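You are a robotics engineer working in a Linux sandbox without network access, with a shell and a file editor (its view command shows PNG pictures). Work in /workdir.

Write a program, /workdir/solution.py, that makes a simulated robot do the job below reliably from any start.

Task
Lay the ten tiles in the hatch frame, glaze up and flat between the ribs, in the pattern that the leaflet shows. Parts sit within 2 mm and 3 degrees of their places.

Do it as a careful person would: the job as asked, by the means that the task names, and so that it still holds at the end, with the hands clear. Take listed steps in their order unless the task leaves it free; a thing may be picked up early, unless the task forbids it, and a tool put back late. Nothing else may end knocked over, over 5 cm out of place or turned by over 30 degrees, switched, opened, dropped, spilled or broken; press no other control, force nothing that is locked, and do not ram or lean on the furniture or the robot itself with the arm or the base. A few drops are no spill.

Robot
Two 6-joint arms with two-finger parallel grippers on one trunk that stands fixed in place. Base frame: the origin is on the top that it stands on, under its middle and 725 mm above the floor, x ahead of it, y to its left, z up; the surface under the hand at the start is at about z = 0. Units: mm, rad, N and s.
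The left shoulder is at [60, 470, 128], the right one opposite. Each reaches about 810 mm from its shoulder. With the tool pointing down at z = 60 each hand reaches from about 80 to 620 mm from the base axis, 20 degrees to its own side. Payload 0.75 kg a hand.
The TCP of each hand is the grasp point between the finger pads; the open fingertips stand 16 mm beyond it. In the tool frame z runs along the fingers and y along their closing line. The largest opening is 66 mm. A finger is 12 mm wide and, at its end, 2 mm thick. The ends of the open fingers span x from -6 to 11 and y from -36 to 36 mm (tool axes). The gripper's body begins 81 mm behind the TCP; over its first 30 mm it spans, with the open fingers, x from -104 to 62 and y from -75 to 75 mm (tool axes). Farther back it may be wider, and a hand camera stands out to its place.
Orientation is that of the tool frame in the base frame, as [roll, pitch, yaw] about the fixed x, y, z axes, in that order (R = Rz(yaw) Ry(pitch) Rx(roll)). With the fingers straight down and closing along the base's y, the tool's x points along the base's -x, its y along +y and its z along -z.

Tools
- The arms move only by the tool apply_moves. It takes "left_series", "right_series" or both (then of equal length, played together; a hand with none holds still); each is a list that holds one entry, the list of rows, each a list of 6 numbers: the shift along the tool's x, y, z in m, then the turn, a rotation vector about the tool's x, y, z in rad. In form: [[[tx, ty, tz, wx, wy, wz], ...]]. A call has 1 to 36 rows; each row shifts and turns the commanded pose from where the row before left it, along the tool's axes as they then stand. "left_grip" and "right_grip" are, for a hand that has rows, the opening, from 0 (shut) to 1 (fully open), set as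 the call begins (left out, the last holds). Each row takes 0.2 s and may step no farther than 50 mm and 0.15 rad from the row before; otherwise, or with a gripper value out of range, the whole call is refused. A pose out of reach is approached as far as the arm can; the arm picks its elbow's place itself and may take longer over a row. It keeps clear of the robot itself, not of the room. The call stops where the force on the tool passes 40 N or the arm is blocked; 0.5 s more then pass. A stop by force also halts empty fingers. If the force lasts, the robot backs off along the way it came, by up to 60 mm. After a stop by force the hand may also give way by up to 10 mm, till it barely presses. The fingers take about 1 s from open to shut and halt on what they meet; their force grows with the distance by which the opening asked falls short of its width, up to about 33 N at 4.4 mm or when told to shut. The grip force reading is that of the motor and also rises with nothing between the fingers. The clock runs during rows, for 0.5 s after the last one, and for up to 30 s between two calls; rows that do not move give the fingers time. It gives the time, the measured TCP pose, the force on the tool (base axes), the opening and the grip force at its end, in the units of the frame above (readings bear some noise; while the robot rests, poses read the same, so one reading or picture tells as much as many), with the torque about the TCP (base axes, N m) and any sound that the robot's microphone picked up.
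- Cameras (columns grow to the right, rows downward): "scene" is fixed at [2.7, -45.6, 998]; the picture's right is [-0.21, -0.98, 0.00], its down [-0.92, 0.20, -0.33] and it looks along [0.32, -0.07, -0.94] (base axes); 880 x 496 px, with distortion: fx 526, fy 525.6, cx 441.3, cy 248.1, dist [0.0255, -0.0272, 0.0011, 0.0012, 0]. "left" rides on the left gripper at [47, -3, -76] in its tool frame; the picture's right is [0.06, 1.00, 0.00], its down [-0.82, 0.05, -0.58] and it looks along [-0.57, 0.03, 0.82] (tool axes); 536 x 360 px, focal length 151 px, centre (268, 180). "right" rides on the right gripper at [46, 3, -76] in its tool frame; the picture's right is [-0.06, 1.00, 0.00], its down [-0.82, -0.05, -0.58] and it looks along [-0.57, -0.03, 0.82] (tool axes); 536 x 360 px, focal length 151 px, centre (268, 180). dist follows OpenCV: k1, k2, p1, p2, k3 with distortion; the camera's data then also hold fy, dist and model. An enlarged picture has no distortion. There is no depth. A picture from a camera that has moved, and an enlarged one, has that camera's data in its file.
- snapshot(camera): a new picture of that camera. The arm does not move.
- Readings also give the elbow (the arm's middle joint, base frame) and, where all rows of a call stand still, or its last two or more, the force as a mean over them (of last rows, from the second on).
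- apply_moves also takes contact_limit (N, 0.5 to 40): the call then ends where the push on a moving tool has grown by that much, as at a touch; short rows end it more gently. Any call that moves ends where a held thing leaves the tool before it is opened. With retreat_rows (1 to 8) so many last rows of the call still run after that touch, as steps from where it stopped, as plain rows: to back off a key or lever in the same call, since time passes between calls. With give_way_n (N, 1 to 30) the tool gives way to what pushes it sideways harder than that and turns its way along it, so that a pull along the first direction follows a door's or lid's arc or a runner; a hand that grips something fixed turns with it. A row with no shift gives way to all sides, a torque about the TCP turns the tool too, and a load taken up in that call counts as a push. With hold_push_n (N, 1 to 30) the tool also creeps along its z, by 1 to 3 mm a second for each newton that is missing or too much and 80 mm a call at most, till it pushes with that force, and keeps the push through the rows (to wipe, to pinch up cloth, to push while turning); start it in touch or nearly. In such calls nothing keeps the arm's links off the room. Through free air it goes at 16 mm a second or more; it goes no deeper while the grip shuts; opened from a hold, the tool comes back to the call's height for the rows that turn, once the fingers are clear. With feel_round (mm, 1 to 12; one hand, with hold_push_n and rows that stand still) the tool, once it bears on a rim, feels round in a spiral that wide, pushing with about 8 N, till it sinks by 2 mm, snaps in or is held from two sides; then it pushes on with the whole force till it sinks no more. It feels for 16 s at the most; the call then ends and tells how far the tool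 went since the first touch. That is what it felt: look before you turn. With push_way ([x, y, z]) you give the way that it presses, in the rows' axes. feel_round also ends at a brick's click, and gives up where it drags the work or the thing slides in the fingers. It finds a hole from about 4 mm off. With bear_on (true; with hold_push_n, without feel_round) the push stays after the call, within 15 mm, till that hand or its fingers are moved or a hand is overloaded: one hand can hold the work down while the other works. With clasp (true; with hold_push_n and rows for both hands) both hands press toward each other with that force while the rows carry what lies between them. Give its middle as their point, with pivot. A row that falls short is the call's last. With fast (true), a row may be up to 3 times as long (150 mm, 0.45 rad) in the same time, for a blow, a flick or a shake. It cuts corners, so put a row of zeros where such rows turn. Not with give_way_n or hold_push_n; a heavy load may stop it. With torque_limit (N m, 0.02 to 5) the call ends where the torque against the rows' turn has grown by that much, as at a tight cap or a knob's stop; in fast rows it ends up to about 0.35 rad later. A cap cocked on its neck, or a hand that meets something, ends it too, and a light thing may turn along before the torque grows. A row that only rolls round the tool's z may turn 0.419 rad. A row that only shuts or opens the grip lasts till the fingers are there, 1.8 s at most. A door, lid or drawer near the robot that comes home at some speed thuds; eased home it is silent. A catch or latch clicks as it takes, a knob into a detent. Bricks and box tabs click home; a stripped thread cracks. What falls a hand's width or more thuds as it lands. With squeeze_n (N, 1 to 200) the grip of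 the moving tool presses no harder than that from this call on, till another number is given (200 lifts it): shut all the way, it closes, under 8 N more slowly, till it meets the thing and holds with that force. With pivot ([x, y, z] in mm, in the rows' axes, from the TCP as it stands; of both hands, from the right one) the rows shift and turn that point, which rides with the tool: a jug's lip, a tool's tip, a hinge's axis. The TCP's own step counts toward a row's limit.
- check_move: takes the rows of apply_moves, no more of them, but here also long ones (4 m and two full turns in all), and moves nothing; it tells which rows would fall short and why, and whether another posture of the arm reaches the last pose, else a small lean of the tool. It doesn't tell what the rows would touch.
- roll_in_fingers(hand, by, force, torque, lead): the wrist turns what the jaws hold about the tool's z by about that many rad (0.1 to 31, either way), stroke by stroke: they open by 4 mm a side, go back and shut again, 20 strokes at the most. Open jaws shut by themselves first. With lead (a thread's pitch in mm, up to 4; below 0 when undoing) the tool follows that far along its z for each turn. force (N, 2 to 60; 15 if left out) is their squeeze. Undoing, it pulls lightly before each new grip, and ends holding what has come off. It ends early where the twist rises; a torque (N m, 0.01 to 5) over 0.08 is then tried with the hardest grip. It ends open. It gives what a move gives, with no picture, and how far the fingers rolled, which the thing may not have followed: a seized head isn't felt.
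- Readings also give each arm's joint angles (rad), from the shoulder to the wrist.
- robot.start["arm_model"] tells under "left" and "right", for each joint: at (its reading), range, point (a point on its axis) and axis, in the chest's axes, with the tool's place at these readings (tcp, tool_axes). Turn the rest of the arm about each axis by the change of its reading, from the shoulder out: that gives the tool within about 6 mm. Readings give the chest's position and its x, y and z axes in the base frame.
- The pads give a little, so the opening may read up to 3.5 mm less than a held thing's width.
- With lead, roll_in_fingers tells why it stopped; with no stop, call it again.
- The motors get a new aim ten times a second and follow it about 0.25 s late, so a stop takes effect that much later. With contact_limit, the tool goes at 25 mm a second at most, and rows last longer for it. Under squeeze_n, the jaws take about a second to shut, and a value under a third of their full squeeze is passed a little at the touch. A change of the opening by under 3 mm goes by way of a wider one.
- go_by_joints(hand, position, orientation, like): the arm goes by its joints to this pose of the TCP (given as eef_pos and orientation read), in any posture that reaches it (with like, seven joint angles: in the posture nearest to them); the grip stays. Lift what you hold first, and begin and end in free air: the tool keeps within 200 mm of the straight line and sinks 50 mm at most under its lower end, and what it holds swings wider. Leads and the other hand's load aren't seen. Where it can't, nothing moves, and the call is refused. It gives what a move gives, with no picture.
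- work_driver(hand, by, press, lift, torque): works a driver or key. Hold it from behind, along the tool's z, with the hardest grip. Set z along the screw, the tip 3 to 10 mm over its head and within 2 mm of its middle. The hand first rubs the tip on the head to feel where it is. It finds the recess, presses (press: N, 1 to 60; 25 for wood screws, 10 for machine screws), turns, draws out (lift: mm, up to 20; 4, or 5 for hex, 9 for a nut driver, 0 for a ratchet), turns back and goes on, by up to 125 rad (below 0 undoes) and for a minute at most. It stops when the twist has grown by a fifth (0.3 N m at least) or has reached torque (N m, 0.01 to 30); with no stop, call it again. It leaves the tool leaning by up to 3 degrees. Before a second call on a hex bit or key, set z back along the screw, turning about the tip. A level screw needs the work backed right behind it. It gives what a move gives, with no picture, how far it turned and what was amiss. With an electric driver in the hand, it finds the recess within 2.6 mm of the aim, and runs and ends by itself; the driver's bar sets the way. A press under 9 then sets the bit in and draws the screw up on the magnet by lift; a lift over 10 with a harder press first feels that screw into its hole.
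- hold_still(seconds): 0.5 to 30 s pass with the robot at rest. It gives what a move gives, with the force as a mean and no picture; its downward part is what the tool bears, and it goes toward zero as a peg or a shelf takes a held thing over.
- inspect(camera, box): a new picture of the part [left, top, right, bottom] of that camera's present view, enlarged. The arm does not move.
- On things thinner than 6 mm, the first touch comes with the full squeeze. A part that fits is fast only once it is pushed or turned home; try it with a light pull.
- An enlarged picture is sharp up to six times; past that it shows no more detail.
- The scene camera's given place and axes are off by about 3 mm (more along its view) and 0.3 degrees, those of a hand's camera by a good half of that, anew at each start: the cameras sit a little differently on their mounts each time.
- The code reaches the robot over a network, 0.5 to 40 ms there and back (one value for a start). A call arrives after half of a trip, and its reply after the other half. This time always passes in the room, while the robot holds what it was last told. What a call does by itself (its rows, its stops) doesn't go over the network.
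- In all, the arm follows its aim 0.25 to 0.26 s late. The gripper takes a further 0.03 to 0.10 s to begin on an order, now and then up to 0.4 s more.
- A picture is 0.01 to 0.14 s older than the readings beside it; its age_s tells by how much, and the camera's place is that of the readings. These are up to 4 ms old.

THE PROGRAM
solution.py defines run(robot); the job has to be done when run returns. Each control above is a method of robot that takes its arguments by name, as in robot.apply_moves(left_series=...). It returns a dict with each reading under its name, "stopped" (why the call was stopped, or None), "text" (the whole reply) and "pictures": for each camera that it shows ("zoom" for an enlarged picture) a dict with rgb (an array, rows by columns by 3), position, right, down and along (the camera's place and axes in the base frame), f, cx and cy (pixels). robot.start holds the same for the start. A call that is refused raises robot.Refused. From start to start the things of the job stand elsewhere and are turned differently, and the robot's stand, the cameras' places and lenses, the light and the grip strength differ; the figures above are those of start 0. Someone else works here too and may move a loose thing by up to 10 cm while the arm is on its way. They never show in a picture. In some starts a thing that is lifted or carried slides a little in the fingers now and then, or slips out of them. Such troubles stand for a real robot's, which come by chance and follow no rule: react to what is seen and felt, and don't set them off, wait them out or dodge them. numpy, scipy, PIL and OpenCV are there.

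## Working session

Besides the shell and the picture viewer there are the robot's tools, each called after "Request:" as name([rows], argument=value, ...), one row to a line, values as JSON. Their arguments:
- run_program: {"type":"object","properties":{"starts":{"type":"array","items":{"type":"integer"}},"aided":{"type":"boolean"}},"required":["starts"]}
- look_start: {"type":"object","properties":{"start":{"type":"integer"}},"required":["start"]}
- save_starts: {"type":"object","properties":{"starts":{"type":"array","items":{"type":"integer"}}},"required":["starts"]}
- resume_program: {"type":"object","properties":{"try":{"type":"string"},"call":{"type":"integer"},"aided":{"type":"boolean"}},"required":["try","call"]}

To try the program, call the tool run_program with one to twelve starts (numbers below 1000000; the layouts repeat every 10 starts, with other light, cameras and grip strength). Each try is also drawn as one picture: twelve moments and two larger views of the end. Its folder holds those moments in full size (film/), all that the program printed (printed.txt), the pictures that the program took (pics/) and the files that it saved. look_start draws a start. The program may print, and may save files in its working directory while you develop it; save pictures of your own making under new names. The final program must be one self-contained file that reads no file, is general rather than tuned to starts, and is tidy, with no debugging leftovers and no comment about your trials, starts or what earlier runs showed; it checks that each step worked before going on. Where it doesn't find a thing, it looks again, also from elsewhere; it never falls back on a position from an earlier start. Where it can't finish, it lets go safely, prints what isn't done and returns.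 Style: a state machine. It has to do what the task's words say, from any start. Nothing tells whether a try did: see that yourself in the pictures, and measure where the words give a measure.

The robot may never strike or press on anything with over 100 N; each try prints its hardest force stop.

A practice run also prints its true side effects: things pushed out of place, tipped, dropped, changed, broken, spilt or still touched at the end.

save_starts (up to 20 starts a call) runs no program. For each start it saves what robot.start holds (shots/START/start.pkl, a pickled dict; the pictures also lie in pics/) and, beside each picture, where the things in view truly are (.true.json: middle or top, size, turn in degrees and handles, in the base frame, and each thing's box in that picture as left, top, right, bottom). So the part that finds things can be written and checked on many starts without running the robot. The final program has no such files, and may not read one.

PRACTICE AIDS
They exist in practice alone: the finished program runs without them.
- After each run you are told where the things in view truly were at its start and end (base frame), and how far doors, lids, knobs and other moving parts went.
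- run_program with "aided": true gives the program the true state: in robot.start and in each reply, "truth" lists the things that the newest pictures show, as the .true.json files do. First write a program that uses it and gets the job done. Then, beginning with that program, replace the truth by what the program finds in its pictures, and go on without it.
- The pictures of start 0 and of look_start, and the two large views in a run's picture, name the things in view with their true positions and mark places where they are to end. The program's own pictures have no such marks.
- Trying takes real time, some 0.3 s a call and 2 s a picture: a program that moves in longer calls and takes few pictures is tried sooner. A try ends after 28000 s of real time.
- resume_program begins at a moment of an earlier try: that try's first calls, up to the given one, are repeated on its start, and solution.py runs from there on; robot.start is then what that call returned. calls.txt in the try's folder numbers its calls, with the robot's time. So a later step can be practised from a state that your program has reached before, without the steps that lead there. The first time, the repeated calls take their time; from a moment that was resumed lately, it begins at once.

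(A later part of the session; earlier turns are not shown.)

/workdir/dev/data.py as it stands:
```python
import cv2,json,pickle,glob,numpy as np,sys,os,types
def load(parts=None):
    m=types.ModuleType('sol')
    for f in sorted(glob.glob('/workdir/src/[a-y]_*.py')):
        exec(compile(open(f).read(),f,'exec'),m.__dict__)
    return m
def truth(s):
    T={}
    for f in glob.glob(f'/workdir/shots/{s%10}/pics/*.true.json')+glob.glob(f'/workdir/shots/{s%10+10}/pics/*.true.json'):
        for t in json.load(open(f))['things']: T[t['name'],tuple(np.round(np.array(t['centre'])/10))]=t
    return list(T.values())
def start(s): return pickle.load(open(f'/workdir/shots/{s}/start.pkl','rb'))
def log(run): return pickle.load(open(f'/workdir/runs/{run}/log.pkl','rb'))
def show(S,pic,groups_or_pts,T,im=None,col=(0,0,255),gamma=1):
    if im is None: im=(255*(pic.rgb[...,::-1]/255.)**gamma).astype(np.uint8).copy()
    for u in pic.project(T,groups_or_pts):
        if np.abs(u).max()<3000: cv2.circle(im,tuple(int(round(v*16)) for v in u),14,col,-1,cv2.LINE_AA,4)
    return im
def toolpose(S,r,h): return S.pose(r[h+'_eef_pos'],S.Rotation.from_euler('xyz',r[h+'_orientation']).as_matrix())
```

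```bash
cd /workdir; cat src/f_job.py
```

```text
# ---------------------------------------------------------------- the state machine

ATTEMPTS = 12  # picks and searches for one slot
MENDS = 4  # rubs on a tile that doesn't lie flat, before it is taken out again
HALTS = 40
TRACKED = spread_of(0.7, 0.5, 0.003, 0.004)  # doubt in a pose that was measured a moment ago
SEATED = spread_of(0.35, 0.05, 0.001, 0.008)  # of a tile that lies between its ribs
# Of a tile in the fingers, in the hand's axes: as it was gripped, and after it has slid.
GRIPPED = np.diag([0.5, 0.3, 0.4, 0.006, 0.012, 0.008]) ** 2
SLID = np.diag([5, 0.4, 2.5, 0.01, 0.15, 0.01]) ** 2


def offset(colour, place, goal):
    """How far a tile's corners are from where they should be: sideways, lowest and highest."""
    points = corners(np.array(SIZES[colour]) / 2)
    shifts = carry(inverse(goal) @ place, points) - points
    return np.abs(shifts[:, :2]).max(), shifts[:, 2].min(), shifts[:, 2].max()


def between_fingers(picture, colour):
    """The picture for a tile between the fingers: its edge shows against them, unless it is black."""
    picture = copy(picture)
    picture.hidden = picture.hidden & (colour == "black")
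    return picture


class Job:
    """Each state is a method that does one step, checks it and returns the next state."""

    def __init__(self, robot):
        self.robot, self.world = robot, World()
        self.arms = [Arm(robot, "left"), Arm(robot, "right")]
        self.arm, self.parked, self.calibrated = self.arms[0], set(), set()
        self.attempts, self.halts, self.mends = dict.fromkeys(SLOTS, 0), 0, 0
        self.doubtful = set()  # filled slots whose tiles were not seen to lie flat
        self.reviewed = False
        self.slot = self.tile = self.tile_spread = self.grip = self.direct = None
        self.goal = self.landed = None  # in the frame: where the tile should lie, and where it does
        self.held = self.gripped = None  # the held tile's pose in the hand's axes: now, and at first

    def run(self):
        state = self.survey
        while state is not None:
            try:
                state = state()
            except (Halted, self.robot.Refused) as reason:
                print(f"{state.__name__} was interrupted: {reason}")
                self.halts += 1
                state = self.recover if self.halts < HALTS else self.finish if self.halts < HALTS + 3 else None
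        missing = [f"{slot.colour} at ({slot.x}, {slot.y})" for slot in SLOTS
                   if slot not in self.world.laid or slot in self.doubtful]
        print("Not done: no tile is seated for " + ", ".join(missing) if missing else "All ten tiles are laid.")

    def try_again(self):
        self.attempts[self.slot] += 1
        return self.attempts[self.slot] < ATTEMPTS

    # ---- arms

    def other(self):
        return self.arms[1 - self.arms.index(self.arm)]

    def park(self, arm):
        if arm not in self.parked:
            height = 220 if self.held is None or arm is not self.arm else TRAVEL
            arm.travel(flat(300, 1.1 * arm.shoulder[1, 3], np.pi, height))
            self.parked.add(arm)

    def take_turn(self, arm):
        self.arm = arm
        self.park(self.other())
        self.parked.discard(arm)

    def vantage(self, point, height, swings=(0.5, -0.5, 1.0, -1.0)):
        """A pose from which the hand's camera looks down at a point."""
        yaw = np.arctan2(*(point[:2, 3] - self.arm.shoulder[:2, 3])[::-1])
        views = [self.arm.within_reach(flat(*point[:2, 3], yaw + swing, height) @ pose((-35, 0, 0)))
                 for swing in swings]
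        return min(views, key=lambda view: strain(self.arm, view))

    def slant_views(self, place):
        """Two poses from which the camera looks across a tile from opposite corners."""
        pairs = []
        for yaw in np.arange(0.5, 4) * QUARTER + yaw_of(place):
            wanted = [flat(*place[:2, 3], yaw, TRAVEL) @ pose((-28, side, 0)) for side in (-55, 55)]
            views = [self.arm.within_reach(view) for view in wanted]
            cost = sum(strain(self.arm, view) + apart(view, wish) / 2 for view, wish in zip(views, wanted))
            pairs.append((cost + abs(wrapped(yaw - yaw_of(self.arm.hand()))), views))
        return min(pairs, key=lambda pair: pair[0])[1]

    def put_down(self, place):
        """Lowers the tile till the table holds it up, and lets go."""
        arm = self.arm
        arm.go(raised(place, 8) @ inverse(self.held), 70)
        for height in (-3, -6, -9, -12):
            target = raised(place, height) @ inverse(self.held)
            arm.go(target, 20, touching=True)
            if arm.error(target)[2] < -3.5:
                break
        self.held = None
        arm.grip(self.grip.width + 14)
        arm.rise(TRAVEL)

    # ---- looking

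    def scene_plan(self):
        picture = Picture(self.robot.snapshot(camera="scene")["pictures"]["scene"])
        return Plan(picture, picture.place)

    def plan_round(self, picture, place):
        x, y, z = place[:3, 3]
        return Plan(picture, self.arm.camera(), (x - 200, x + 200, y - 200, y + 200), 1.5, z + THICK)

    def search(self, found):
        """Looks over the table with the hands' cameras, till found(plan) is true."""
        for x, y in ((380, 450), (400, 170), (220, 130), (220, -130), (400, -170), (380, -450)):
            self.take_turn(self.arms[y < 0] if self.held is None else self.arm)
            self.arm.travel(self.vantage(flat(x, y, 0), 170 if self.held is None else 70))
            self.arm.find_fingers()
            if found(Plan(self.arm.look(None), self.arm.camera())):
                return

    def sight_frame(self, picture, doubt):
        """Measures the frame where it is known within `doubt`, and learns the arm's errors from it."""
        arm, world = self.arm, self.world
        start, laid = inverse(arm.camera()) @ world.frame, world.laid_tiles()
        spread = arm.calibration.doubt(arm.q, world.frame) + doubt
        fit = fit_frame(picture, start, spread, laid)
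        for seed in range(3):
            if sound(fit, 0.87, 40):
                break
            swept = sweep_frame(picture, start, spread, seed)
            fit = max(fit, fit_frame(picture, swept, spread_of(4, 3, 0.02, 0.02), laid), key=merit)
        if not sound(fit, 0.72, 30):
            return False
        arm.calibration.learn(arm.q, arm.mount @ fit.pose, level(world.frame), fit.spread + doubt)
        world.frame = arm.camera() @ fit.pose
        return True

    def track_frame(self, picture, way=0.0):
        """Measures the frame again after the hand has gone a short way."""
        arm, world = self.arm, self.world
        start, spread = inverse(arm.camera()) @ world.frame, TRACKED * (1 + way / 60) ** 2
        fit = fit_frame(picture, start, spread, world.laid_tiles(), (9, 4, 3))
        if not sound(fit, 0.7, 18):
            return self.sight_frame(picture, spread_of(3, 0.1, 0.001, 0.02))
        world.frame = arm.camera() @ fit.pose
        return True

    def track_held(self, picture):
        """Measures how the tile sits in the fingers, and hides it from the rest of the picture."""
        arm, colour = self.arm, self.tile.colour
        if abs(arm.gap - self.grip.width) > 5:
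            return False
        start, axes = inverse(arm.mount) @ self.gripped, np.kron(np.eye(2), self.gripped[:3, :3])
        firm, slid = (fit_tile(between_fingers(picture, colour), colour, start, axes.T @ spread @ axes, reaches)
                      for spread, reaches in ((GRIPPED, (5, 3)), (SLID, (16, 4, 3))))
        has_slid = merit(slid) > merit(firm) - 1 and surprise(slid.pose, start, axes.T @ GRIPPED @ axes + slid.spread) > 14
        fit = slid if has_slid else firm
        if not sound(fit, 0.5, 7):
            return False
        self.held = arm.mount @ fit.pose
        self.gripped = self.held if has_slid else self.gripped
        picture.hidden |= cover(picture, [(colour, fit.pose)], 1.0)
        return True

    def find_tile(self):
        """The wanted tile's fit in a new picture, and whether it lies flat on the table."""
        arm, world, (colour, expected) = self.arm, self.world, self.tile
        picture = arm.look()
        plan, options = self.plan_round(picture, expected), []
        guesses = sorted(plan.guesses(colour, world.others(self.tile)), key=lambda guess: apart(guess, expected))
        for place in guesses[:2] + [expected]:
            place = max(alike(colour, place), key=lambda option: option[:3, 0] @ expected[:3, 0])
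            doubt = arm.calibration.doubt(arm.q, place) + spread_of(4, 0.1, 0.001, 0.08)
            ray = arm.camera()[:3, 3] - carry(place, (0, 0, THICK))
            for height in (0, 5, 12, 19):
                start = inverse(arm.camera()) @ pose(ray * (height - place[2, 3]) / ray[2]) @ level(place, place[2, 3])
                fit = fit_tile(picture, colour, start, doubt + spread_of(2, 4, 0.15, 0) * (height > 0), (16, 6, 3))
                seen = arm.camera() @ fit.pose
                if not sound(fit, 0.62, 14) or plan.share(colour, seen) < 0.25 or world.is_laid(Tile(colour, seen)):
                    continue
                on_table = height == 0 and world.room(level(seen)[:3, 3], self.tile) > 5
                if on_table and sound(fit, 0.9, 20):
                    return fit, True
                options.append((merit(fit) + on_table * (2 + 0.08 * fit.seen), fit, on_table))
        return max(options, key=lambda option: option[0])[1:] if options else (None, False)

    def track_tile(self):
        arm, (colour, place) = self.arm, self.tile
        fit = fit_tile(between_fingers(arm.look(), colour), colour, inverse(arm.camera()) @ place,
                       self.tile_spread + spread_of(1.5, 0.5, 0.004, 0.015))
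        if sound(fit, 0.5, 9):
            self.update_tile(arm.camera() @ fit.pose, fit.spread)
        return sound(fit, 0.5, 9)

    def update_tile(self, place, spread=None):
        self.world.forget(self.tile)
        self.tile, self.tile_spread = Tile(self.tile.colour, place), spread
        self.world.loose.append(self.tile)

    # ---- states

    def survey(self):
        """Both hands stand back for the scene camera; what it misses, the hands look for."""
        world = self.world
        for arm in sorted(self.arms, key=lambda arm: apart(arm.hand(), arm.shoulder)):
            arm.find_fingers()
            self.park(arm)
        plans, before = [self.scene_plan()], world.frame
        world.frame, world.loose = plans[0].frame(), []
        world.notice(plans[0], 1.0, trusted=True)

        def found(plan):
            plans.append(plan)
            world.frame = plan.frame() if world.frame is None else world.frame
            world.notice(plan, 1.7, trusted=False)
            return world.complete()

        if not world.complete():
            self.search(found)
        world.frame = before if world.frame is None else world.frame
        if world.frame is None:
            return self.finish
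        for colour, plan in product(SIZES, plans):
            if sum(tile.colour == colour for tile in world.loose) < world.lacking(colour):
                world.loose += world.guess(plan, colour)[:1]
        return self.measure

    def measure(self):
        """Each hand takes a close look at the frame once, which shows how its readings are off."""
        for arm in sorted(self.arms, key=lambda arm: -apart(arm.shoulder, self.world.frame)):
            if arm not in self.calibrated:
                self.take_turn(arm)
                arm.travel(self.vantage(self.world.frame, 110))
                self.sight_frame(arm.look(), spread_of(6, 0.1, 0.001, 0.025))
                self.calibrated.add(arm)
        return self.choose

    def choose(self):
        """Takes the next slot in the leaflet's order, and picks arm, tile and grip for it."""
        waiting = [slot for slot in SLOTS if slot not in self.world.laid and self.attempts[slot] < ATTEMPTS]
        if not waiting:
            return self.review
        self.slot, self.goal = waiting[0], None
        self.attempts[self.slot] += 1
        best = self.world.best_pick(self.arms, self.slot)
        if best is None:
            self.attempts[self.slot] += 3
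            return self.survey
        arm, self.tile, self.grip, self.direct = best
        self.take_turn(arm)
        return self.approach

    def approach(self):
        """Hovers by the tile and finds it with the hand's camera."""
        arm, (colour, expected) = self.arm, self.tile
        behind = 8 if SIZES[colour][0] > OPEN else 22
        arm.travel(level(expected @ self.grip.hand, TRAVEL + expected[2, 3]) @ pose((-behind, 0, 0)), OPEN)
        arm.find_fingers()
        fit, on_table = self.find_tile()
        if fit is None:
            self.world.misleading.append(self.tile)
            return self.seek_tile
        seen = arm.camera() @ fit.pose
        moved = apart(seen, expected) > 30 or abs(wrapped(yaw_of(seen) - yaw_of(expected))) > 0.25
        if on_table:
            doubt = spread_of(60, 0.1, 0.001, 0.5) if moved else spread_of(9, 0.1, 0.001, 0.05)
            arm.calibration.learn(arm.q, arm.mount @ fit.pose, level(seen if moved else expected), fit.spread + doubt)
        self.update_tile(arm.camera() @ fit.pose, fit.spread)
        moved |= abs(self.tile.place[2, 3] - expected[2, 3]) > 6
        return self.choose if moved or np.isinf(self.world.pick_cost(arm, self.tile, self.grip)) else self.grasp

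    def seek_tile(self):
        """The tile was moved or has fallen: looks round from higher up."""
        arm, world, (colour, place) = self.arm, self.world, self.tile
        world.forget(self.tile)
        for swings in ((0.5, -0.5), (2.1, -2.1)):
            arm.travel(self.vantage(place, 150, swings), OPEN)
            found = world.guess(self.plan_round(arm.look(None), level(place, 4)), colour)
            if found:
                world.loose.append(found[0])
                return self.choose
        return self.survey

    def grasp(self):
        """Lowers the open fingers round the tile, shuts them and lifts it."""
        arm, grip, world = self.arm, self.grip, self.world
        opening = grip.width + 2 * np.clip(world.finger_room(self.tile, grip) - 4, 2.5, 7.5)
        slack = min(1.5, (opening - grip.width) / 5)

        def target(height):
            return arm.leaning(raised(self.tile.place @ grip.hand, height))

        def lower(height, leeway):
            arm.go(target(height), 70 if height else 30, opening)
            for _ in range(4):
                if not self.track_tile():
                    return False
                if arm.is_at(target(height), slack, leeway, 0.025, 0.02):
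                    return True
                arm.settle(target(height), 0.8 * slack, 0.8 * leeway, 0.02, 0.015, tries=4)
            return arm.is_at(target(height), 2 * slack, 2 * leeway, 0.05, 0.05)

        if lower(14, 2.5) and lower(0, 0.7):
            arm.grip(0)
            if abs(arm.gap - grip.width) < 5:
                held = inverse(arm.hand()) @ self.tile.place
                squared = turn(np.cross(held[:3, :3] @ grip.hand[:3, 1], (0, 1, 0))) @ held[:3, :3]
                self.held = self.gripped = pose(held[:3, 3] * (1, 0, 1), squared)
                world.forget(self.tile)
                arm.rise(TRAVEL + self.tile.place[2, 3] / 2)
                return self.carry_over if self.direct else self.set_down
            arm.grip(opening)
        world.failed_grips.append((arm, target(0)))
        arm.rise(TRAVEL)
        return self.choose

    def held_grip(self):
        return Grip(inverse(self.held), self.grip.width)

    def set_down(self):
        """Sets the tile on the table where the other arm can take it."""
        arm, world, colour = self.arm, self.world, self.tile.colour
        self.parked.discard(arm)
        places = (world.free_place(arm, taker, colour, self.held_grip()) for taker in (self.other(), arm))
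        place = next((place for place in places if place is not None), level(self.tile.place))
        arm.travel(raised(place, 10) @ inverse(self.held))
        self.track_held(arm.look())
        if abs(arm.gap - self.grip.width) > 5:
            return self.recover
        self.put_down(place)
        self.update_tile(place)
        return self.choose

    def carry_over(self):
        """Brings the tile over its slot and finds the frame from there."""
        arm = self.arm
        self.parked.discard(arm)
        cost, goal = self.world.best_goal(arm, self.slot, self.held_grip())
        if np.isinf(cost):
            return self.set_down
        self.goal = goal
        arm.travel(raised(self.world.frame @ goal, 40) @ inverse(self.held))
        picture = arm.look()
        if not self.track_held(picture):
            return self.recover
        return self.lay if self.sight_frame(picture, spread_of(4, 0.1, 0.001, 0.02)) else self.seek_frame

    def seek_frame(self):
        """The frame is not under the hand: steps aside and looks for it."""
        world = self.world

        def found(plan):
            frame = plan.frame()
            world.frame = world.frame if frame is None else frame
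            return frame is not None

        if not self.try_again():
            return self.set_down
        self.park(self.arm)
        if not found(self.scene_plan()):
            self.search(found)
        return self.carry_over

    def lay(self):
        """Lowers the tile in stages, squaring it to the slot in each, and lets go just over the ribs."""
        arm, world, colour = self.arm, self.world, self.tile.colour
        hand, lowest = self.goal @ inverse(self.held), RIDGE - FLOOR + 0.6
        if world.beside_tiles(world.frame @ hand, self.grip.width):
            lowest = max(lowest, FLOOR + THICK + 1.0 - fingertips(hand, self.grip.width)[:, 2].min())

        def target(height):
            return world.frame @ raised(self.goal, height) @ inverse(self.held)

        for height, sideways, leeway in ((15, 1.4, 2.0), (lowest, 0.6, 1.2)):
            arm.go(target(height), 60 if height > 12 else 25)
            for _ in range(9):
                picture = arm.look()
                if not self.track_held(picture):
                    return self.recover
                if not self.track_frame(picture):
                    arm.rise(TRAVEL)
                    return self.seek_frame
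                off, low, high = offset(colour, inverse(world.frame) @ arm.hand() @ self.held, self.goal)
                if high < 2.4 or off < sideways and (low + high) / 2 < height + leeway:
                    break
                arm.settle(target(height), 0.65 * sideways, leeway, tries=5)
            else:
                if off > 2 * sideways:
                    arm.rise(TRAVEL)
                    return self.carry_over if self.try_again() else self.set_down
        self.held, self.mends = None, 0
        world.laid[self.slot] = self.goal
        self.doubtful.add(self.slot)
        arm.grip(self.grip.width + 7)
        return self.check

    def check(self):
        """Looks from two sides whether the tile has come to lie flat between its ribs."""
        arm, world, colour = self.arm, self.world, self.slot.colour
        arm.rise(TRAVEL - 5)
        place, spread, sights = self.goal, spread_of(2, 2, 0.1, 0.04), 0
        for view in self.slant_views(world.frame @ self.goal):
            way = apart(view, arm.hand())
            arm.go(view, 120, OPEN)
            picture = arm.look()
            rest = copy(picture)
            rest.hidden = rest.hidden | cover(rest, [(colour, inverse(arm.camera()) @ world.frame @ place)], 2.5)
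            if self.track_frame(rest, way):
                frame = inverse(arm.camera()) @ world.frame
                fit = fit_tile(picture, colour, frame @ place, spread + spread_of(0.15, 0.15, 0.002, 0.002))
                if sound(fit, 0.6, 10):
                    place, spread, sights = inverse(frame) @ fit.pose, fit.spread, sights + 1
        self.landed = place
        if sights == 2 and surprise(place, self.goal, spread + SEATED) < 12:
            error = twist_of(inverse(self.goal) @ place)
            world.laid[self.slot] = self.goal @ twist(SEATED @ np.linalg.solve(spread + SEATED, error))
            self.doubtful.discard(self.slot)
        elif self.mends < MENDS:
            return self.mend
        world.notice(self.scene_plan(), 1.0, trusted=True)
        return self.choose

    def mend(self):
        """Presses on a tile that rides on a rib and rubs it toward its place, till it drops in."""
        arm, frame = self.arm, self.world.frame
        self.mends += 1
        top = frame @ self.landed @ pose((0, 0, THICK))
        hand = min((arm.leaning(flat(*top[:2, 3], yaw_of(arm.hand()) + k * QUARTER / 2, top[2, 3])) for k in range(-3, 4)),
                   key=lambda hand: strain(arm, raised(hand, 10)) + abs(wrapped(yaw_of(hand) - yaw_of(arm.hand()))))
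        arm.go(arm.within_reach(raised(hand, 20)), 120, 0)
        arm.go(raised(hand, 5), 40)
        arm.settle(raised(hand, 5), 2.0, 2.0, 0.05, 0.2, tries=3)
        back = (frame @ self.goal - frame @ self.landed)[:2, 3]
        angles = np.arctan2(back[1], back[0]) + np.arange(17) * np.pi / 4
        sizes = np.linspace(1, 0.3, len(angles)) * (4 + 2 * self.mends)
        arm.rub(raised(hand, -5), [*(back + sizes[:, None] * np.c_[np.cos(angles), np.sin(angles)]), back])
        arm.go(raised(hand, 12), 60, touching=True)
        return self.check

    def recover(self):
        """After a stop or a lost tile: goes on with what the fingers still hold, else looks for it."""
        arm, was_held = self.arm, self.held
        self.parked.clear()
        arm.play([arm.command] * 6)
        if was_held is not None and abs(arm.gap - self.grip.width) < 5:
            arm.rise(TRAVEL)
            return self.carry_over if self.direct and self.try_again() and self.track_held(arm.look()) else self.set_down
        self.held = None
        if was_held is not None:
            self.update_tile(level(arm.hand() @ was_held))
        arm.rise(TRAVEL)
        arm.grip(OPEN)
        return self.survey if was_held is None else self.seek_tile

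    def review(self):
        return self.finish

    def finish(self):
        for arm in self.arms:
            self.park(arm)
        return None


def run(robot):
    Job(robot).run()
```

```bash
cd /workdir; cat dev/foot.py dev/exp_off.py dev/build.sh dev/story.py dev/replay.py
```

```text
# ======== development logging
import pickle,time,traceback
np.set_printoptions(precision=1, suppress=True, linewidth=200)
FITS=[]; DRIVES=[]; NOW={'call':0,'clock':0,'truth':None,'job':None,'state':''}; OUT=open('log.txt','w'); DEG=np.r_[1,1,1,57.3,57.3,57.3]
def say(*a): print('%4d %5.0f'%(NOW['call'],NOW['clock']),*a,file=OUT,flush=True)
class Proxy:
    def __init__(s,r): s.r=r; s.start=r.start; s.Refused=r.Refused
    def __getattr__(s,n):
        f=getattr(s.r,n)
        def g(**k):
            NOW['call']+=1; r=f(**k); NOW['clock']=r.get('clock',NOW['clock'])
            for h in('left','right'): NOW['force_'+h]=r.get(h+'_force',NOW.get('force_'+h))
            if r.get('truth'): NOW['truth']=r['truth']
            for p in r.get('pictures',{}).values(): p['call']=NOW['call']
            if r.get('stopped'): say('  STOPPED',r['stopped'])
            for l in r.get('text','').split('\n'):
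                if 'sound' in l or 'heard' in l or 'short' in l: say('  TEXT',l[:300])
            return r
        return g
_pi=Picture.__init__
def pi(s,d): _pi(s,d); s.call=d.get('call',0)
Picture.__init__=pi
def wrapfit(name):
    f=globals()[name]
    def g(picture,*a):
        r=f(picture,*a); start=a[1] if name=='fit_tile' else a[0] if name=='fit_frame' else inverse(a[0])
        FITS.append(dict(name=name,call=picture.call,state=NOW['state'],hidden=np.packbits(picture.hidden),args=[[tuple(t) for t in x] if isinstance(x,list) else x for x in a],fit=tuple(r),slot=SLOTS.index(NOW['job'].slot) if NOW['job'].slot else -1,mount=NOW['job'].arm.mount,camera=NOW['job'].arm.camera(),truth=NOW['truth'],q=NOW['job'].arm.q,arm=NOW['job'].arm.name))
        say('   ',name[4:],'%d/%d'%(r.agree,r.seen),'moved',twist_of(inverse(start)@r.pose)*DEG); return r
    globals()[name]=g
for n in ('fit_tile','fit_frame','fit_fingers'): wrapfit(n)
_offset=offset
def offset(c,p,g):
    r=_offset(c,p,g); say('   offset %.2f %.1f %.1f'%r,twist_of(inverse(g)@p)*DEG); return r
_surprise=surprise
def surprise(T,E,S):
    r=_surprise(T,E,S)
    if NOW['state']=='check' or r>10: say('   surprise %.1f'%r,twist_of(inverse(E)@T)*DEG,'sd',np.sqrt(np.diag(S))*DEG)
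    return r
def true_tile(job):
    if not NOW['truth']: return ''
    T=NOW['truth']; T=T['things'] if isinstance(T,dict) else T
    F=[t for t in T if 'frame' in t['name']]; tiles=[t for t in T if 'tile' in t['name']]
    if not F or not tiles: return ''
    F=flat(*F[0]['centre'][:2],np.radians(F[0]['yaw']))@pose((0,-8.5,0))
    if F[:3,0]@job.world.frame[:3,0]<0: F=F@pose((0,8.5,0))@flat(0,0,np.pi)@pose((0,-8.5,0))
    G=F@slot_pose(job.slot); t=min(tiles,key=lambda t:apart(pose(t['centre']),G))
    return 'TRUE %s tilt %s z %s at %s'%(job.slot.colour,t['tilt'],t['foot_top_z'],carry(inverse(G),t['centre'])[:2])
_drive=Arm.drive
def drive(self,q,*a,**k):
    q0=self.q.copy(); tr=self.friction.state.copy(); _drive(self,q,*a,**k); DRIVES.append((NOW['call'],NOW['state'],self.name,q0,q,self.q.copy(),tr))
    A,B,C=(self.chain.forward(x)[0] for x in (q,self.q,q0)); say('      drive',self.name[0],A[:3,3]-C[:3,3],'miss',B[:3,3]-A[:3,3],'at',self.hand()[:3,3],'gap',self.gap)
Arm.drive=drive
_rub=Arm.rub
def rub(self,target,strokes):
    _rub(self,target,strokes); say('      rubbed: hand-target',-self.error(target)[:3],'force',NOW.get('force_'+self.name))
Arm.rub=rub
def wrapstate(n):
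    f=getattr(Job,n)
    def g(self):
        NOW['job']=self; NOW['state']=n; extra=''
        if n=='approach': extra='%s %s %s r=%.0f direct=%s width %s grip %s'%(self.slot,self.arm.name,self.tile.place[:3,3],apart(self.tile.place,self.arm.shoulder),self.direct,self.grip.width,twist_of(self.grip.hand)*DEG)
        if n in('carry_over','set_down','lay'): extra='hand in tile %s gap %.1f'%(twist_of(inverse(self.held))*DEG,self.arm.gap)
        if n in('measure',): extra='loose %d frame %s'%(len(self.world.loose),twist_of(self.world.frame)*DEG)
        say(n.upper(),extra); r=f(self)
        if n=='check': say('  ',true_tile(self),'mends',self.mends,'->',r.__name__)
        return r
    g.__name__=n; setattr(Job,n,g)
for n in 'seek_tile survey measure choose approach grasp set_down carry_over seek_frame lay check recover review finish mend'.split():
    if hasattr(Job,n): wrapstate(n)
def run(robot):
    t0=time.time()
    try: Job(Proxy(robot)).run()
    except Exception: say(traceback.format_exc()); print(traceback.format_exc()[-600:])
    finally: pickle.dump((FITS,DRIVES),open('log.pkl','wb')); say('real %.0f cpu %.0f'%(time.time()-t0,time.process_time()))
RNG=np.random.default_rng(5)
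_lay=Job.lay
def lay(self):
    g=self.goal
    if RNG.random()<.65:
        a=RNG.uniform(0,2*np.pi); d=RNG.uniform(1.3,2.4)*np.array([np.cos(a),np.sin(a)]); self.goal=g@flat(*d,0); say('   BIAS',d)
    r=_lay(self); self.goal=g
    if self.slot in self.world.laid: self.world.laid[self.slot]=g
    return r
lay.__name__='lay'; Job.lay=lay
#!/bin/bash
# build.sh [footer ...]
cd /workdir; cat src/[a-y]_*.py "$@" > solution.py; python3 -m py_compile solution.py && python3 -m pyflakes solution.py 2>/dev/null; wc -l solution.py
import sys,re
# story.py run...: one short token per state, one line per slot
for run in sys.argv[1:]:
    L=open(f'/workdir/runs/{run}/log.txt').read().split('\n'); print('==',run,end=''); slot=None; sur='-'; out=''; looks=0
    for l in L:
        m=re.match(r' *(\d+) +(\d+) +(.*)',l)
        if not m:
            if l.strip(): print('\n',l[:200],end='')
            continue
        c,t,x=m.groups(); w=x.split()[0] if x.split() else ''
        if w=='APPROACH':
            s=re.search(r"colour='(\w+)', x=(-?\d+), y=(-?\d+), yaw=[\d.]+\) (\w)",x)
            if s.groups()[:3]!=slot: slot=s.groups()[:3]; print('\n%s %ss %s(%s,%s):'%(c,t,*slot),end='')
            print(' A%s%s'%(s[4],re.search(r'width (\d+)',x)[1] if slot[0] in('red','black') else ''),end='')
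        elif w=='surprise': sur=x.split()[1].split('.')[0]
        elif w=='CHECK':
            sur='-'
            if looks: print('(%d)'%looks,end=''); looks=0
        elif w=='offset': looks+=1
        elif w=='TRUE':
            m=re.search(r'tilt (\d+) z \[(-?\d+).0, (\d+)',x); print(' [%s %s]'%(sur,'ok' if m.groups()==('0','8','18') else 'RIDE%s/%s'%(m[1],m[3])),end='')
        elif w=='STOPPED': print(' STOP@%s:%s'%(c,'slip' if 'left the tool' in x else re.search(r'\d+ N',x)[0] if ' N' in x else x[20:70]),end='')
        elif w in('SET_DOWN','CARRY_OVER','LAY','SEEK_TILE','SEEK_FRAME','SURVEY','RECOVER','MEND','GRASP','REVIEW','BIAS'):
            if looks: print('(%d)'%looks,end=''); looks=0
            print(' '+{'SET_DOWN':'down','CARRY_OVER':'c','LAY':'lay','GRASP':'g','MEND':'rub','BIAS':'*'}.get(w,w.lower()+'@'+c),end='')
        elif w=='real': print('\n',c,t,x)
from data import *; from plot import *
S=load(); globals().update({k:v for k,v in S.__dict__.items() if not k.startswith('__')})
np.set_printoptions(precision=1, suppress=True, linewidth=200); DEG=np.r_[1,1,1,57.3,57.3,57.3]
_L={}
def fits(run):
    if run not in _L: _L[run]=pickle.load(open(f'/workdir/runs/{run}/log.pkl','rb'))[0]
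    return _L[run]
_F={}
def pic(run,call,hidden=None):
    if run not in _F:
        fs=sorted((f for f in glob.glob(f'/workdir/runs/{run}/pics/*.png') if not os.path.basename(f).startswith('000')),key=lambda f:int(os.path.basename(f).split('_')[0]))
        cs=[int(l.split()[0]) for l in open(f'/workdir/runs/{run}/calls.txt') if 'inspect' in l or 'snapshot' in l]; assert len(fs)==len(cs),(len(fs),len(cs)); _F[run]=dict(zip(cs,fs))
    f=_F[run][call]; d=json.load(open(f[:-3]+'json')); d['rgb']=cv2.imread(f)[...,::-1]
    p=Picture(d); p.call=call
    if hidden is not None: p.hidden=np.unpackbits(hidden)[:p.hidden.size].reshape(p.hidden.shape)>0
    return p
def groups_of(p,e,T):
    if e['name']=='fit_tile':
        return tile_edges(p,T,e['args'][0])
    return frame_edges(p,T,e['args'][2] if len(e['args'])>2 else [])
def draw(p,groups,T,scale=2,crop=None,marks=True,text=''):
    im=cv2.resize(p.rgb[...,::-1].astype(np.uint8),None,fx=scale,fy=scale,interpolation=cv2.INTER_CUBIC); U=[]
    for c in cv2.findContours(cv2.resize(p.hidden.astype(np.uint8),None,fx=scale,fy=scale,interpolation=0),cv2.RETR_LIST,cv2.CHAIN_APPROX_SIMPLE)[0]: cv2.polylines(im,[c],True,(200,200,0))
    for g in groups:
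        g=thinned(p,T,g)
        if not len(g.points): continue
        J,i,off,st,seen=cross_edges(p,T,g,3); u=(p.project(T,g.points)+.5)*scale-.5; U.append(u[seen])
        for k in np.nonzero(seen)[0] if marks else ():
            ok=(np.abs(off[i==k])<1.2).any(); cv2.circle(im,tuple(int(round(v*16)) for v in u[k]),18,(0,255,0) if ok else (0,0,255),-1,cv2.LINE_AA,4)
    if crop and U and len(np.vstack(U)):
        U=np.vstack(U); c=(U.min(0)+U.max(0))/2; w,h=crop; x=int(np.clip(c[0]-w/2,0,im.shape[1]-w)); y=int(np.clip(c[1]-h/2,0,im.shape[0]-h)); im=im[y:y+h,x:x+w].copy()
    cv2.putText(im,text,(3,13),0,.45,(255,0,255)); return im
def view(cases,name='fit_tile',scale=2,crop=(380,330),n=4,which=0,marks=True):
    ims=[]
    for run,call in cases:
        e=[e for e in fits(run) if e['call']==call and e['name']==name][which]; p=pic(run,call,e['hidden']); T=e['fit'][0]
        ims.append(draw(p,groups_of(p,e,T),T,scale,crop,marks,f"{run[-7:]} {call} {e['state']} {e['fit'][3]}/{e['fit'][2]}"))
    cv2.imwrite('/workdir/v/a.png',grid(ims,n))
```

```bash
cd /workdir/dev; cat t_held.py t_check.py t.py t3.py; cat data.py; python3 story.py 010_start10 010_start11 010_start14 010_start16
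```

```text
from replay import *
import time
RUNS=['010_start10','010_start11','010_start14','010_start16']
def helds(runs):
    out=[]
    for run in runs:
        T=None; last=None; n=0
        for e in fits(run):
            if e['name']!='fit_tile': continue
            if e['state']=='grasp': T=None; n=0
            if e['state'] in('carry_over','set_down','lay') and e['call']!=last:
                T=e['args'][1] if T is None else T; last=e['call']; n+=1
                if n<3: out.append((run,e['call'],e['args'][0],e['hidden'],T,e['mount']))
    return out
if __name__=='__main__':
    R={}; t0=time.time()
    for run,call,col,hid,T,mount in helds(RUNS):
        p=pic(run,call,hid); H=mount@T; w=23 if SIZES[col][1]==23 and abs(H[0,0])>.7 else 49; axes=np.kron(np.eye(2),H[:3,:3])
        for name,d in (('none',[0]*6),('z2',[0,0,2,0,0,0]),('z3.5',[0,0,3.5,0,0,0]),('x+2',[2,0,0,0,0,0]),('x-2',[-2,0,0,0,0,0]),('p+6',[0,0,0,0,.1,0]),('p-6',[0,0,0,0,-.1,0])):
            st=inverse(mount)@twist(np.array(d,float))@H
            firm=fit_tile(p,col,st,axes.T@GRIPPED@axes,(5,3)); slid=fit_tile(p,col,st,axes.T@SLID@axes,(16,4,3))
            R.setdefault((col,w),{}).setdefault(name,[]).append((run[-2:],call,firm.agree,firm.seen,slid.agree,slid.seen,surprise(firm.pose,st,axes.T@GRIPPED@axes),surprise(slid.pose,st,axes.T@GRIPPED@axes+slid.spread),*((mount@firm.pose)[:3,3]-H[:3,3])))
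    pickle.dump(R,open('../v/held.pkl','wb')); print(time.time()-t0)
from replay import *
import re
def checks(run):
    L=open(f'/workdir/runs/{run}/log.txt').read().split('\n'); out=[]
    for l in L:
        m=re.match(r' *(\d+) +\d+ +TRUE (\w+) tilt (\d+) z \[(-?\d+).0, (\d+)',l)
        if m: out.append((int(m[1]),m[2],int(m[3]),int(m[5])))
    F=fits(run); res=[]
    for call,col,tilt,z in out:
        cs=sorted({e['call'] for e in F if e['state']=='check' and call-8<e['call']<=call})[-2:]
        res.append((call,col,tilt,z,[[e for e in F if e['call']==c and e['name']=='fit_frame'] for c in cs]))
    return res
def adj(T):
    R=T[:3,:3].T; return np.block([[R,R@np.cross(np.eye(3),T[:3,3]).T],[0*R,R]])
def verdict(run,col,views,infl=4,prior=(2,2,.1,.04),floor=(.15,.15,.002,.002)):
    slot=SLOTS[views[0][0]['slot']]; goal=slot_pose(slot); place,spread=goal,spread_of(*prior); txt=''; n=0
    for v in views:
        f=Fit(*v[0]['fit'])
        if not sound(f,.6,18): f=max((Fit(*e['fit']) for e in v),key=merit)
        p=pic(run,v[0]['call']); hide_fingers(p,v[0]['mount'],OPEN); txt+=' F%3d/%3d'%(f.agree,f.seen)
        if not sound(f,.6,18): txt+=' '*9; continue
        both=spread+infl*adj(place)@f.spread@adj(place).T+spread_of(*floor); fit=fit_tile(p,col,f.pose@place,both); txt+=' T%3d/%3d'%(fit.agree,fit.seen)
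        if sound(fit,.55,10):
            gain=spread@np.linalg.inv(both); place=place@twist(gain@twist_of(inverse(f.pose@place)@fit.pose)); spread=spread-gain@(both-fit.spread)@gain.T; n+=1
    return (n,*offset(col,place,goal)),txt
if __name__=='__main__':
  C=[(run,*c) for run in sys.argv[1:] for c in checks(run)]
  for infl,prior in((0,(2,2,.1,.04)),(4,(2,2,.1,.04)),(9,(2,2,.1,.04)),(4,(1.5,1.2,.06,.025))):
    print(infl,prior); R=[]
    for run,call,col,tilt,z,views in C:
        r,txt=verdict(run,col,views,infl,prior); ok=(tilt,z)==(0,18); R.append((ok,*r))
        if not ok or infl==4 and prior[0]<2 and (r[3]>1.5 or r[1]>1.6 or r[0]<2): print('  ',run[-2:],call,'%6s'%col,'ok    ' if ok else 'R%2d/%d'%(tilt,z),txt,'n %d off %.1f %.1f %.1f'%r)
    R=np.array(R); k=R[:,0]>0; print('  seated n2 %.2f'%(R[k,1]==2).mean(),'off',np.percentile(R[k,2],[50,75,90,97]),'high',np.percentile(R[k,4],[50,75,90,97]),'pass %.2f'%((R[k,1]==2)&(R[k,2]<1.3)&(R[k,4]<1)).mean())
from replay import *
ims=[]
for run,sl,st,k in [('010_start10',6,'lay',-1),('010_start10',8,'lay',-1),('010_start11',7,'carry_over',0),('010_start16',9,'carry_over',0),('010_start11',8,'check',1),('010_start14',9,'check',1)]:
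    best={}
    for e in fits(run):
        if e['name']=='fit_frame' and e['slot']==sl and e['state']==st:
            if e['call'] not in best or merit(Fit(*e['fit']))>merit(Fit(*best[e['call']]['fit'])): best[e['call']]=e
    e=list(best.values())[k]; p=pic(run,e['call'],e['hidden']); T=e['fit'][0]
    ims.append(draw(p,frame_edges(p,T,e['args'][2]),T,1.45,None,True,f"{run[-7:]} {e['call']} {st} {e['fit'][3]:.0f}/{e['fit'][2]:.0f}"))
cv2.imwrite('../v/a.png',grid(ims,2))
from t_black import *
ims=[]
for k in (23,24,29,65,66,68,41,72):
    p,T=tab[k]; im=draw(p,[],T,2,None,False)
    for u in (p.project(T,along(outline((24.5,11.5),10),3)[0])+.5)*2-.5: cv2.circle(im,tuple(int(round(v*16)) for v in u),14,(0,255,0),-1,cv2.LINE_AA,4)
    u=(p.project(T,[0,0,10])*2).astype(int); im=im[max(0,u[1]-200):u[1]+200,u[0]-200:u[0]+200].copy(); cv2.putText(im,f"{k} {p.call}",(3,13),0,.45,(255,0,255)); ims.append(im)
cv2.imwrite('../v/a.png',grid(ims,4))
import cv2,json,pickle,glob,numpy as np,sys,os,types
def load(parts=None):
    m=types.ModuleType('sol')
    for f in sorted(glob.glob('/workdir/src/[a-y]_*.py')):
        exec(compile(open(f).read(),f,'exec'),m.__dict__)
    return m
def truth(s):
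    T={}
    for f in glob.glob(f'/workdir/shots/{s%10}/pics/*.true.json')+glob.glob(f'/workdir/shots/{s%10+10}/pics/*.true.json'):
        for t in json.load(open(f))['things']: T[t['name'],tuple(np.round(np.array(t['centre'])/10))]=t
    return list(T.values())
def start(s): return pickle.load(open(f'/workdir/shots/{s}/start.pkl','rb'))
def log(run): return pickle.load(open(f'/workdir/runs/{run}/log.pkl','rb'))
def show(S,pic,groups_or_pts,T,im=None,col=(0,0,255),gamma=1):
    if im is None: im=(255*(pic.rgb[...,::-1]/255.)**gamma).astype(np.uint8).copy()
    for u in pic.project(T,groups_or_pts):
        if np.abs(u).max()<3000: cv2.circle(im,tuple(int(round(v*16)) for v in u),14,col,-1,cv2.LINE_AA,4)
    return im
def toolpose(S,r,h): return S.pose(r[h+'_eef_pos'],S.Rotation.from_euler('xyz',r[h+'_orientation']).as_matrix())
== 010_start10 survey@0
23 84s yellow(26,0): Al g down Ar g c lay(4) [15 ok] rub [15 ok] rub [19 ok] rub [13 ok] rub [20 ok]
111 216s blue(-26,0): Ar g c lay STOP@161:slip(5) recover@161 seek_tile@164 Ar g c STOP@198:slip recover@198 seek_tile@200 Ar Ar g c * lay(5) [3 ok]
238 378s black(-26,65): Ar49 g c * lay(3) [- ok] rub [- ok] rub [- ok] rub [- ok] rub [- ok]
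301 473s red(-26,39): Ar49 g c * lay(6) [95 RIDE4/21] rub [5 ok]
354 545s red(39,-52): Al49 g down Ar23 g c * lay(3) [- RIDE13/29] rub STOP@399:49 N recover@399 survey@402
405 631s black(13,-52): Al23 g down Ar49 g c lay(3) [- ok] rub [- ok] rub [- ok] rub [- ok] rub STOP@481:46 N recover@481 survey@484
487 761s teal(52,52): Ar g c lay(3) [24 ok] rub [18 ok] rub [19 ok] rub [24 ok] rub [20 ok]
549 860s teal(-52,-52): Al g down Ar g c * lay(5) [- RIDE2/22] rub [- ok] rub [- ok] rub [- ok] rub [- ok]
643 1004s cream(-78,26): Ar g c * lay(4) [9 ok]
671 1037s cream(78,-26): Ar g c lay(4) [8 ok] review@703
 704 1092 real 1743 cpu 73
== 010_start11 survey@0
11 35s yellow(26,0): Al g down Ar g c lay(4) [12 ok] rub [15 ok] rub [15 ok] rub [10 ok]
93 152s blue(-26,0): Ar g c lay(3) [4 ok]
117 182s black(-26,65): Ar49 g c * lay(10) c * lay STOP@203:40 N(4) recover@203 c * lay(12) c * lay(11) c lay(4) [- RIDE9/21] rub [- ok] rub [- ok] rub [- ok] rub [- ok]
398 510s red(-26,39): Ar49 g c lay(3) [5 ok]
425 546s red(39,-52): Al49 g down Ar23 g c * lay(3) [56 RIDE3/21] rub [2 ok]
485 638s black(13,-52): Al49 g down Ar49 g c * lay(2) [- ok] rub [- ok] rub [- ok] rub [- ok] rub [- ok]
563 762s teal(52,52): Ar g c lay(3) [16 ok] rub [27 ok] rub [31 ok] rub [33 ok] rub [36 ok]
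624 861s teal(-52,-52): Al g c * lay(4) [11 ok]
661 928s cream(-78,26): Ar g c * lay(3) [- ok] rub [- ok] rub [- ok] rub [- ok] rub [- ok]
730 1035s cream(78,-26): Ar g c * lay(3) [- RIDE4/21] rub [6 ok] review@781
 782 1111 real 1909 cpu 84
== 010_start14 survey@0
10 27s yellow(26,0): Al g c lay(2) [5 ok]
34 64s blue(-26,0): Ar g down Al g c lay(3) [9 ok]
82 139s black(-26,65): Ar49 g down Al23 g c * lay(10) [- ok] rub [28 ok] rub [44 ok] rub [- ok] rub [31 ok]
199 304s red(-26,39): Al49 g c * lay(2) [23 ok] rub [22 ok] rub [21 ok] rub [29 ok] rub [20 ok]
260 418s red(39,-52): Ar23 g down Al23 g c * lay(5) [45 RIDE3/21] rub [7 ok]
329 526s black(13,-52): Al23 Al23 g Al23 Al23 g c * lay(6) [- RIDE13/29] rub [- RIDE14/30] rub [- RIDE16/31] rub [- RIDE21/36] rub [- ok]
426 664s teal(52,52): Al g c seek_frame@442 c seek_frame@446 c seek_frame@450 c seek_frame@454 c seek_frame@458 c seek_frame@462 c seek_frame@466 c seek_frame@470 c seek_frame@474 c seek_frame@478 c seek_frame@482 down
488 855s teal(-52,-52): Al g c seek_frame@498 c lay(2) seek_frame@510 c lay seek_frame@517 c * lay(1) seek_frame@526 c * lay seek_frame@533 c lay seek_frame@540 c seek_frame@544 c * lay seek_frame@551 c seek_frame@555 c * lay(2) [42 RIDE2/22] rub [53 ok] rub [57 ok] rub [60 ok] rub [62 ok]
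606 1109s cream(-78,26): Al g c seek_frame@616 c * lay(4) [- RIDE4/21] rub [- ok] rub [- ok] rub [20 ok] rub [- ok]
675 1232s cream(78,-26): Ar g c * lay(2) [- ok] rub [- ok] rub [- ok] rub [- ok] rub [- ok] review@734
 735 1353 real 2332 cpu 157
== 010_start16 survey@0
10 28s yellow(26,0): Al g c lay(5) [5 ok]
46 77s blue(-26,0): Ar g down Al g c lay(3) [8 ok]
91 141s black(-26,65): Al23 g c * lay(5) [- ok] rub [- ok] rub [- ok] rub [- ok] rub [- ok]
168 252s red(-26,39): Al49 g c * lay(3) [6 ok]
194 292s red(39,-52): Ar23 g c * lay(3) [7 ok]
228 334s black(13,-52): Ar49 g c * lay STOP@258:40 N(4) recover@258 c lay(4) [- ok] rub [- ok] rub [- ok] rub [- ok] rub [- ok]
315 471s teal(52,52): Ar g c lay seek_frame@331 c * lay seek_frame@338 c seek_frame@342 c * lay(1) seek_frame@351 c seek_frame@355 c lay seek_frame@362 c * lay seek_frame@369 c * lay seek_frame@376 c * lay seek_frame@383 c * lay seek_frame@390 c * lay seek_frame@397 down
405 750s teal(-52,-52): Al g c * lay(3) [44 ok] rub [30 ok] rub [76 ok] rub [32 ok] rub [39 ok]
471 853s cream(-78,26): Al g c lay(1) seek_frame@492 c seek_frame@496 c * lay seek_frame@503 c seek_frame@507 c seek_frame@511 c * lay(4) [403 RIDE2/22] rub [188 RIDE1/20] rub [21 ok] rub [26 ok] rub [16 ok]
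573 1042s cream(78,-26): Ar g c seek_frame@585 c seek_frame@589 c seek_frame@593 c seek_frame@597 c seek_frame@601 c seek_frame@605 c seek_frame@609 c seek_frame@613 c seek_frame@617 c seek_frame@621 c seek_frame@625 down review@631
 632 1255 real 2260 cpu 166
```

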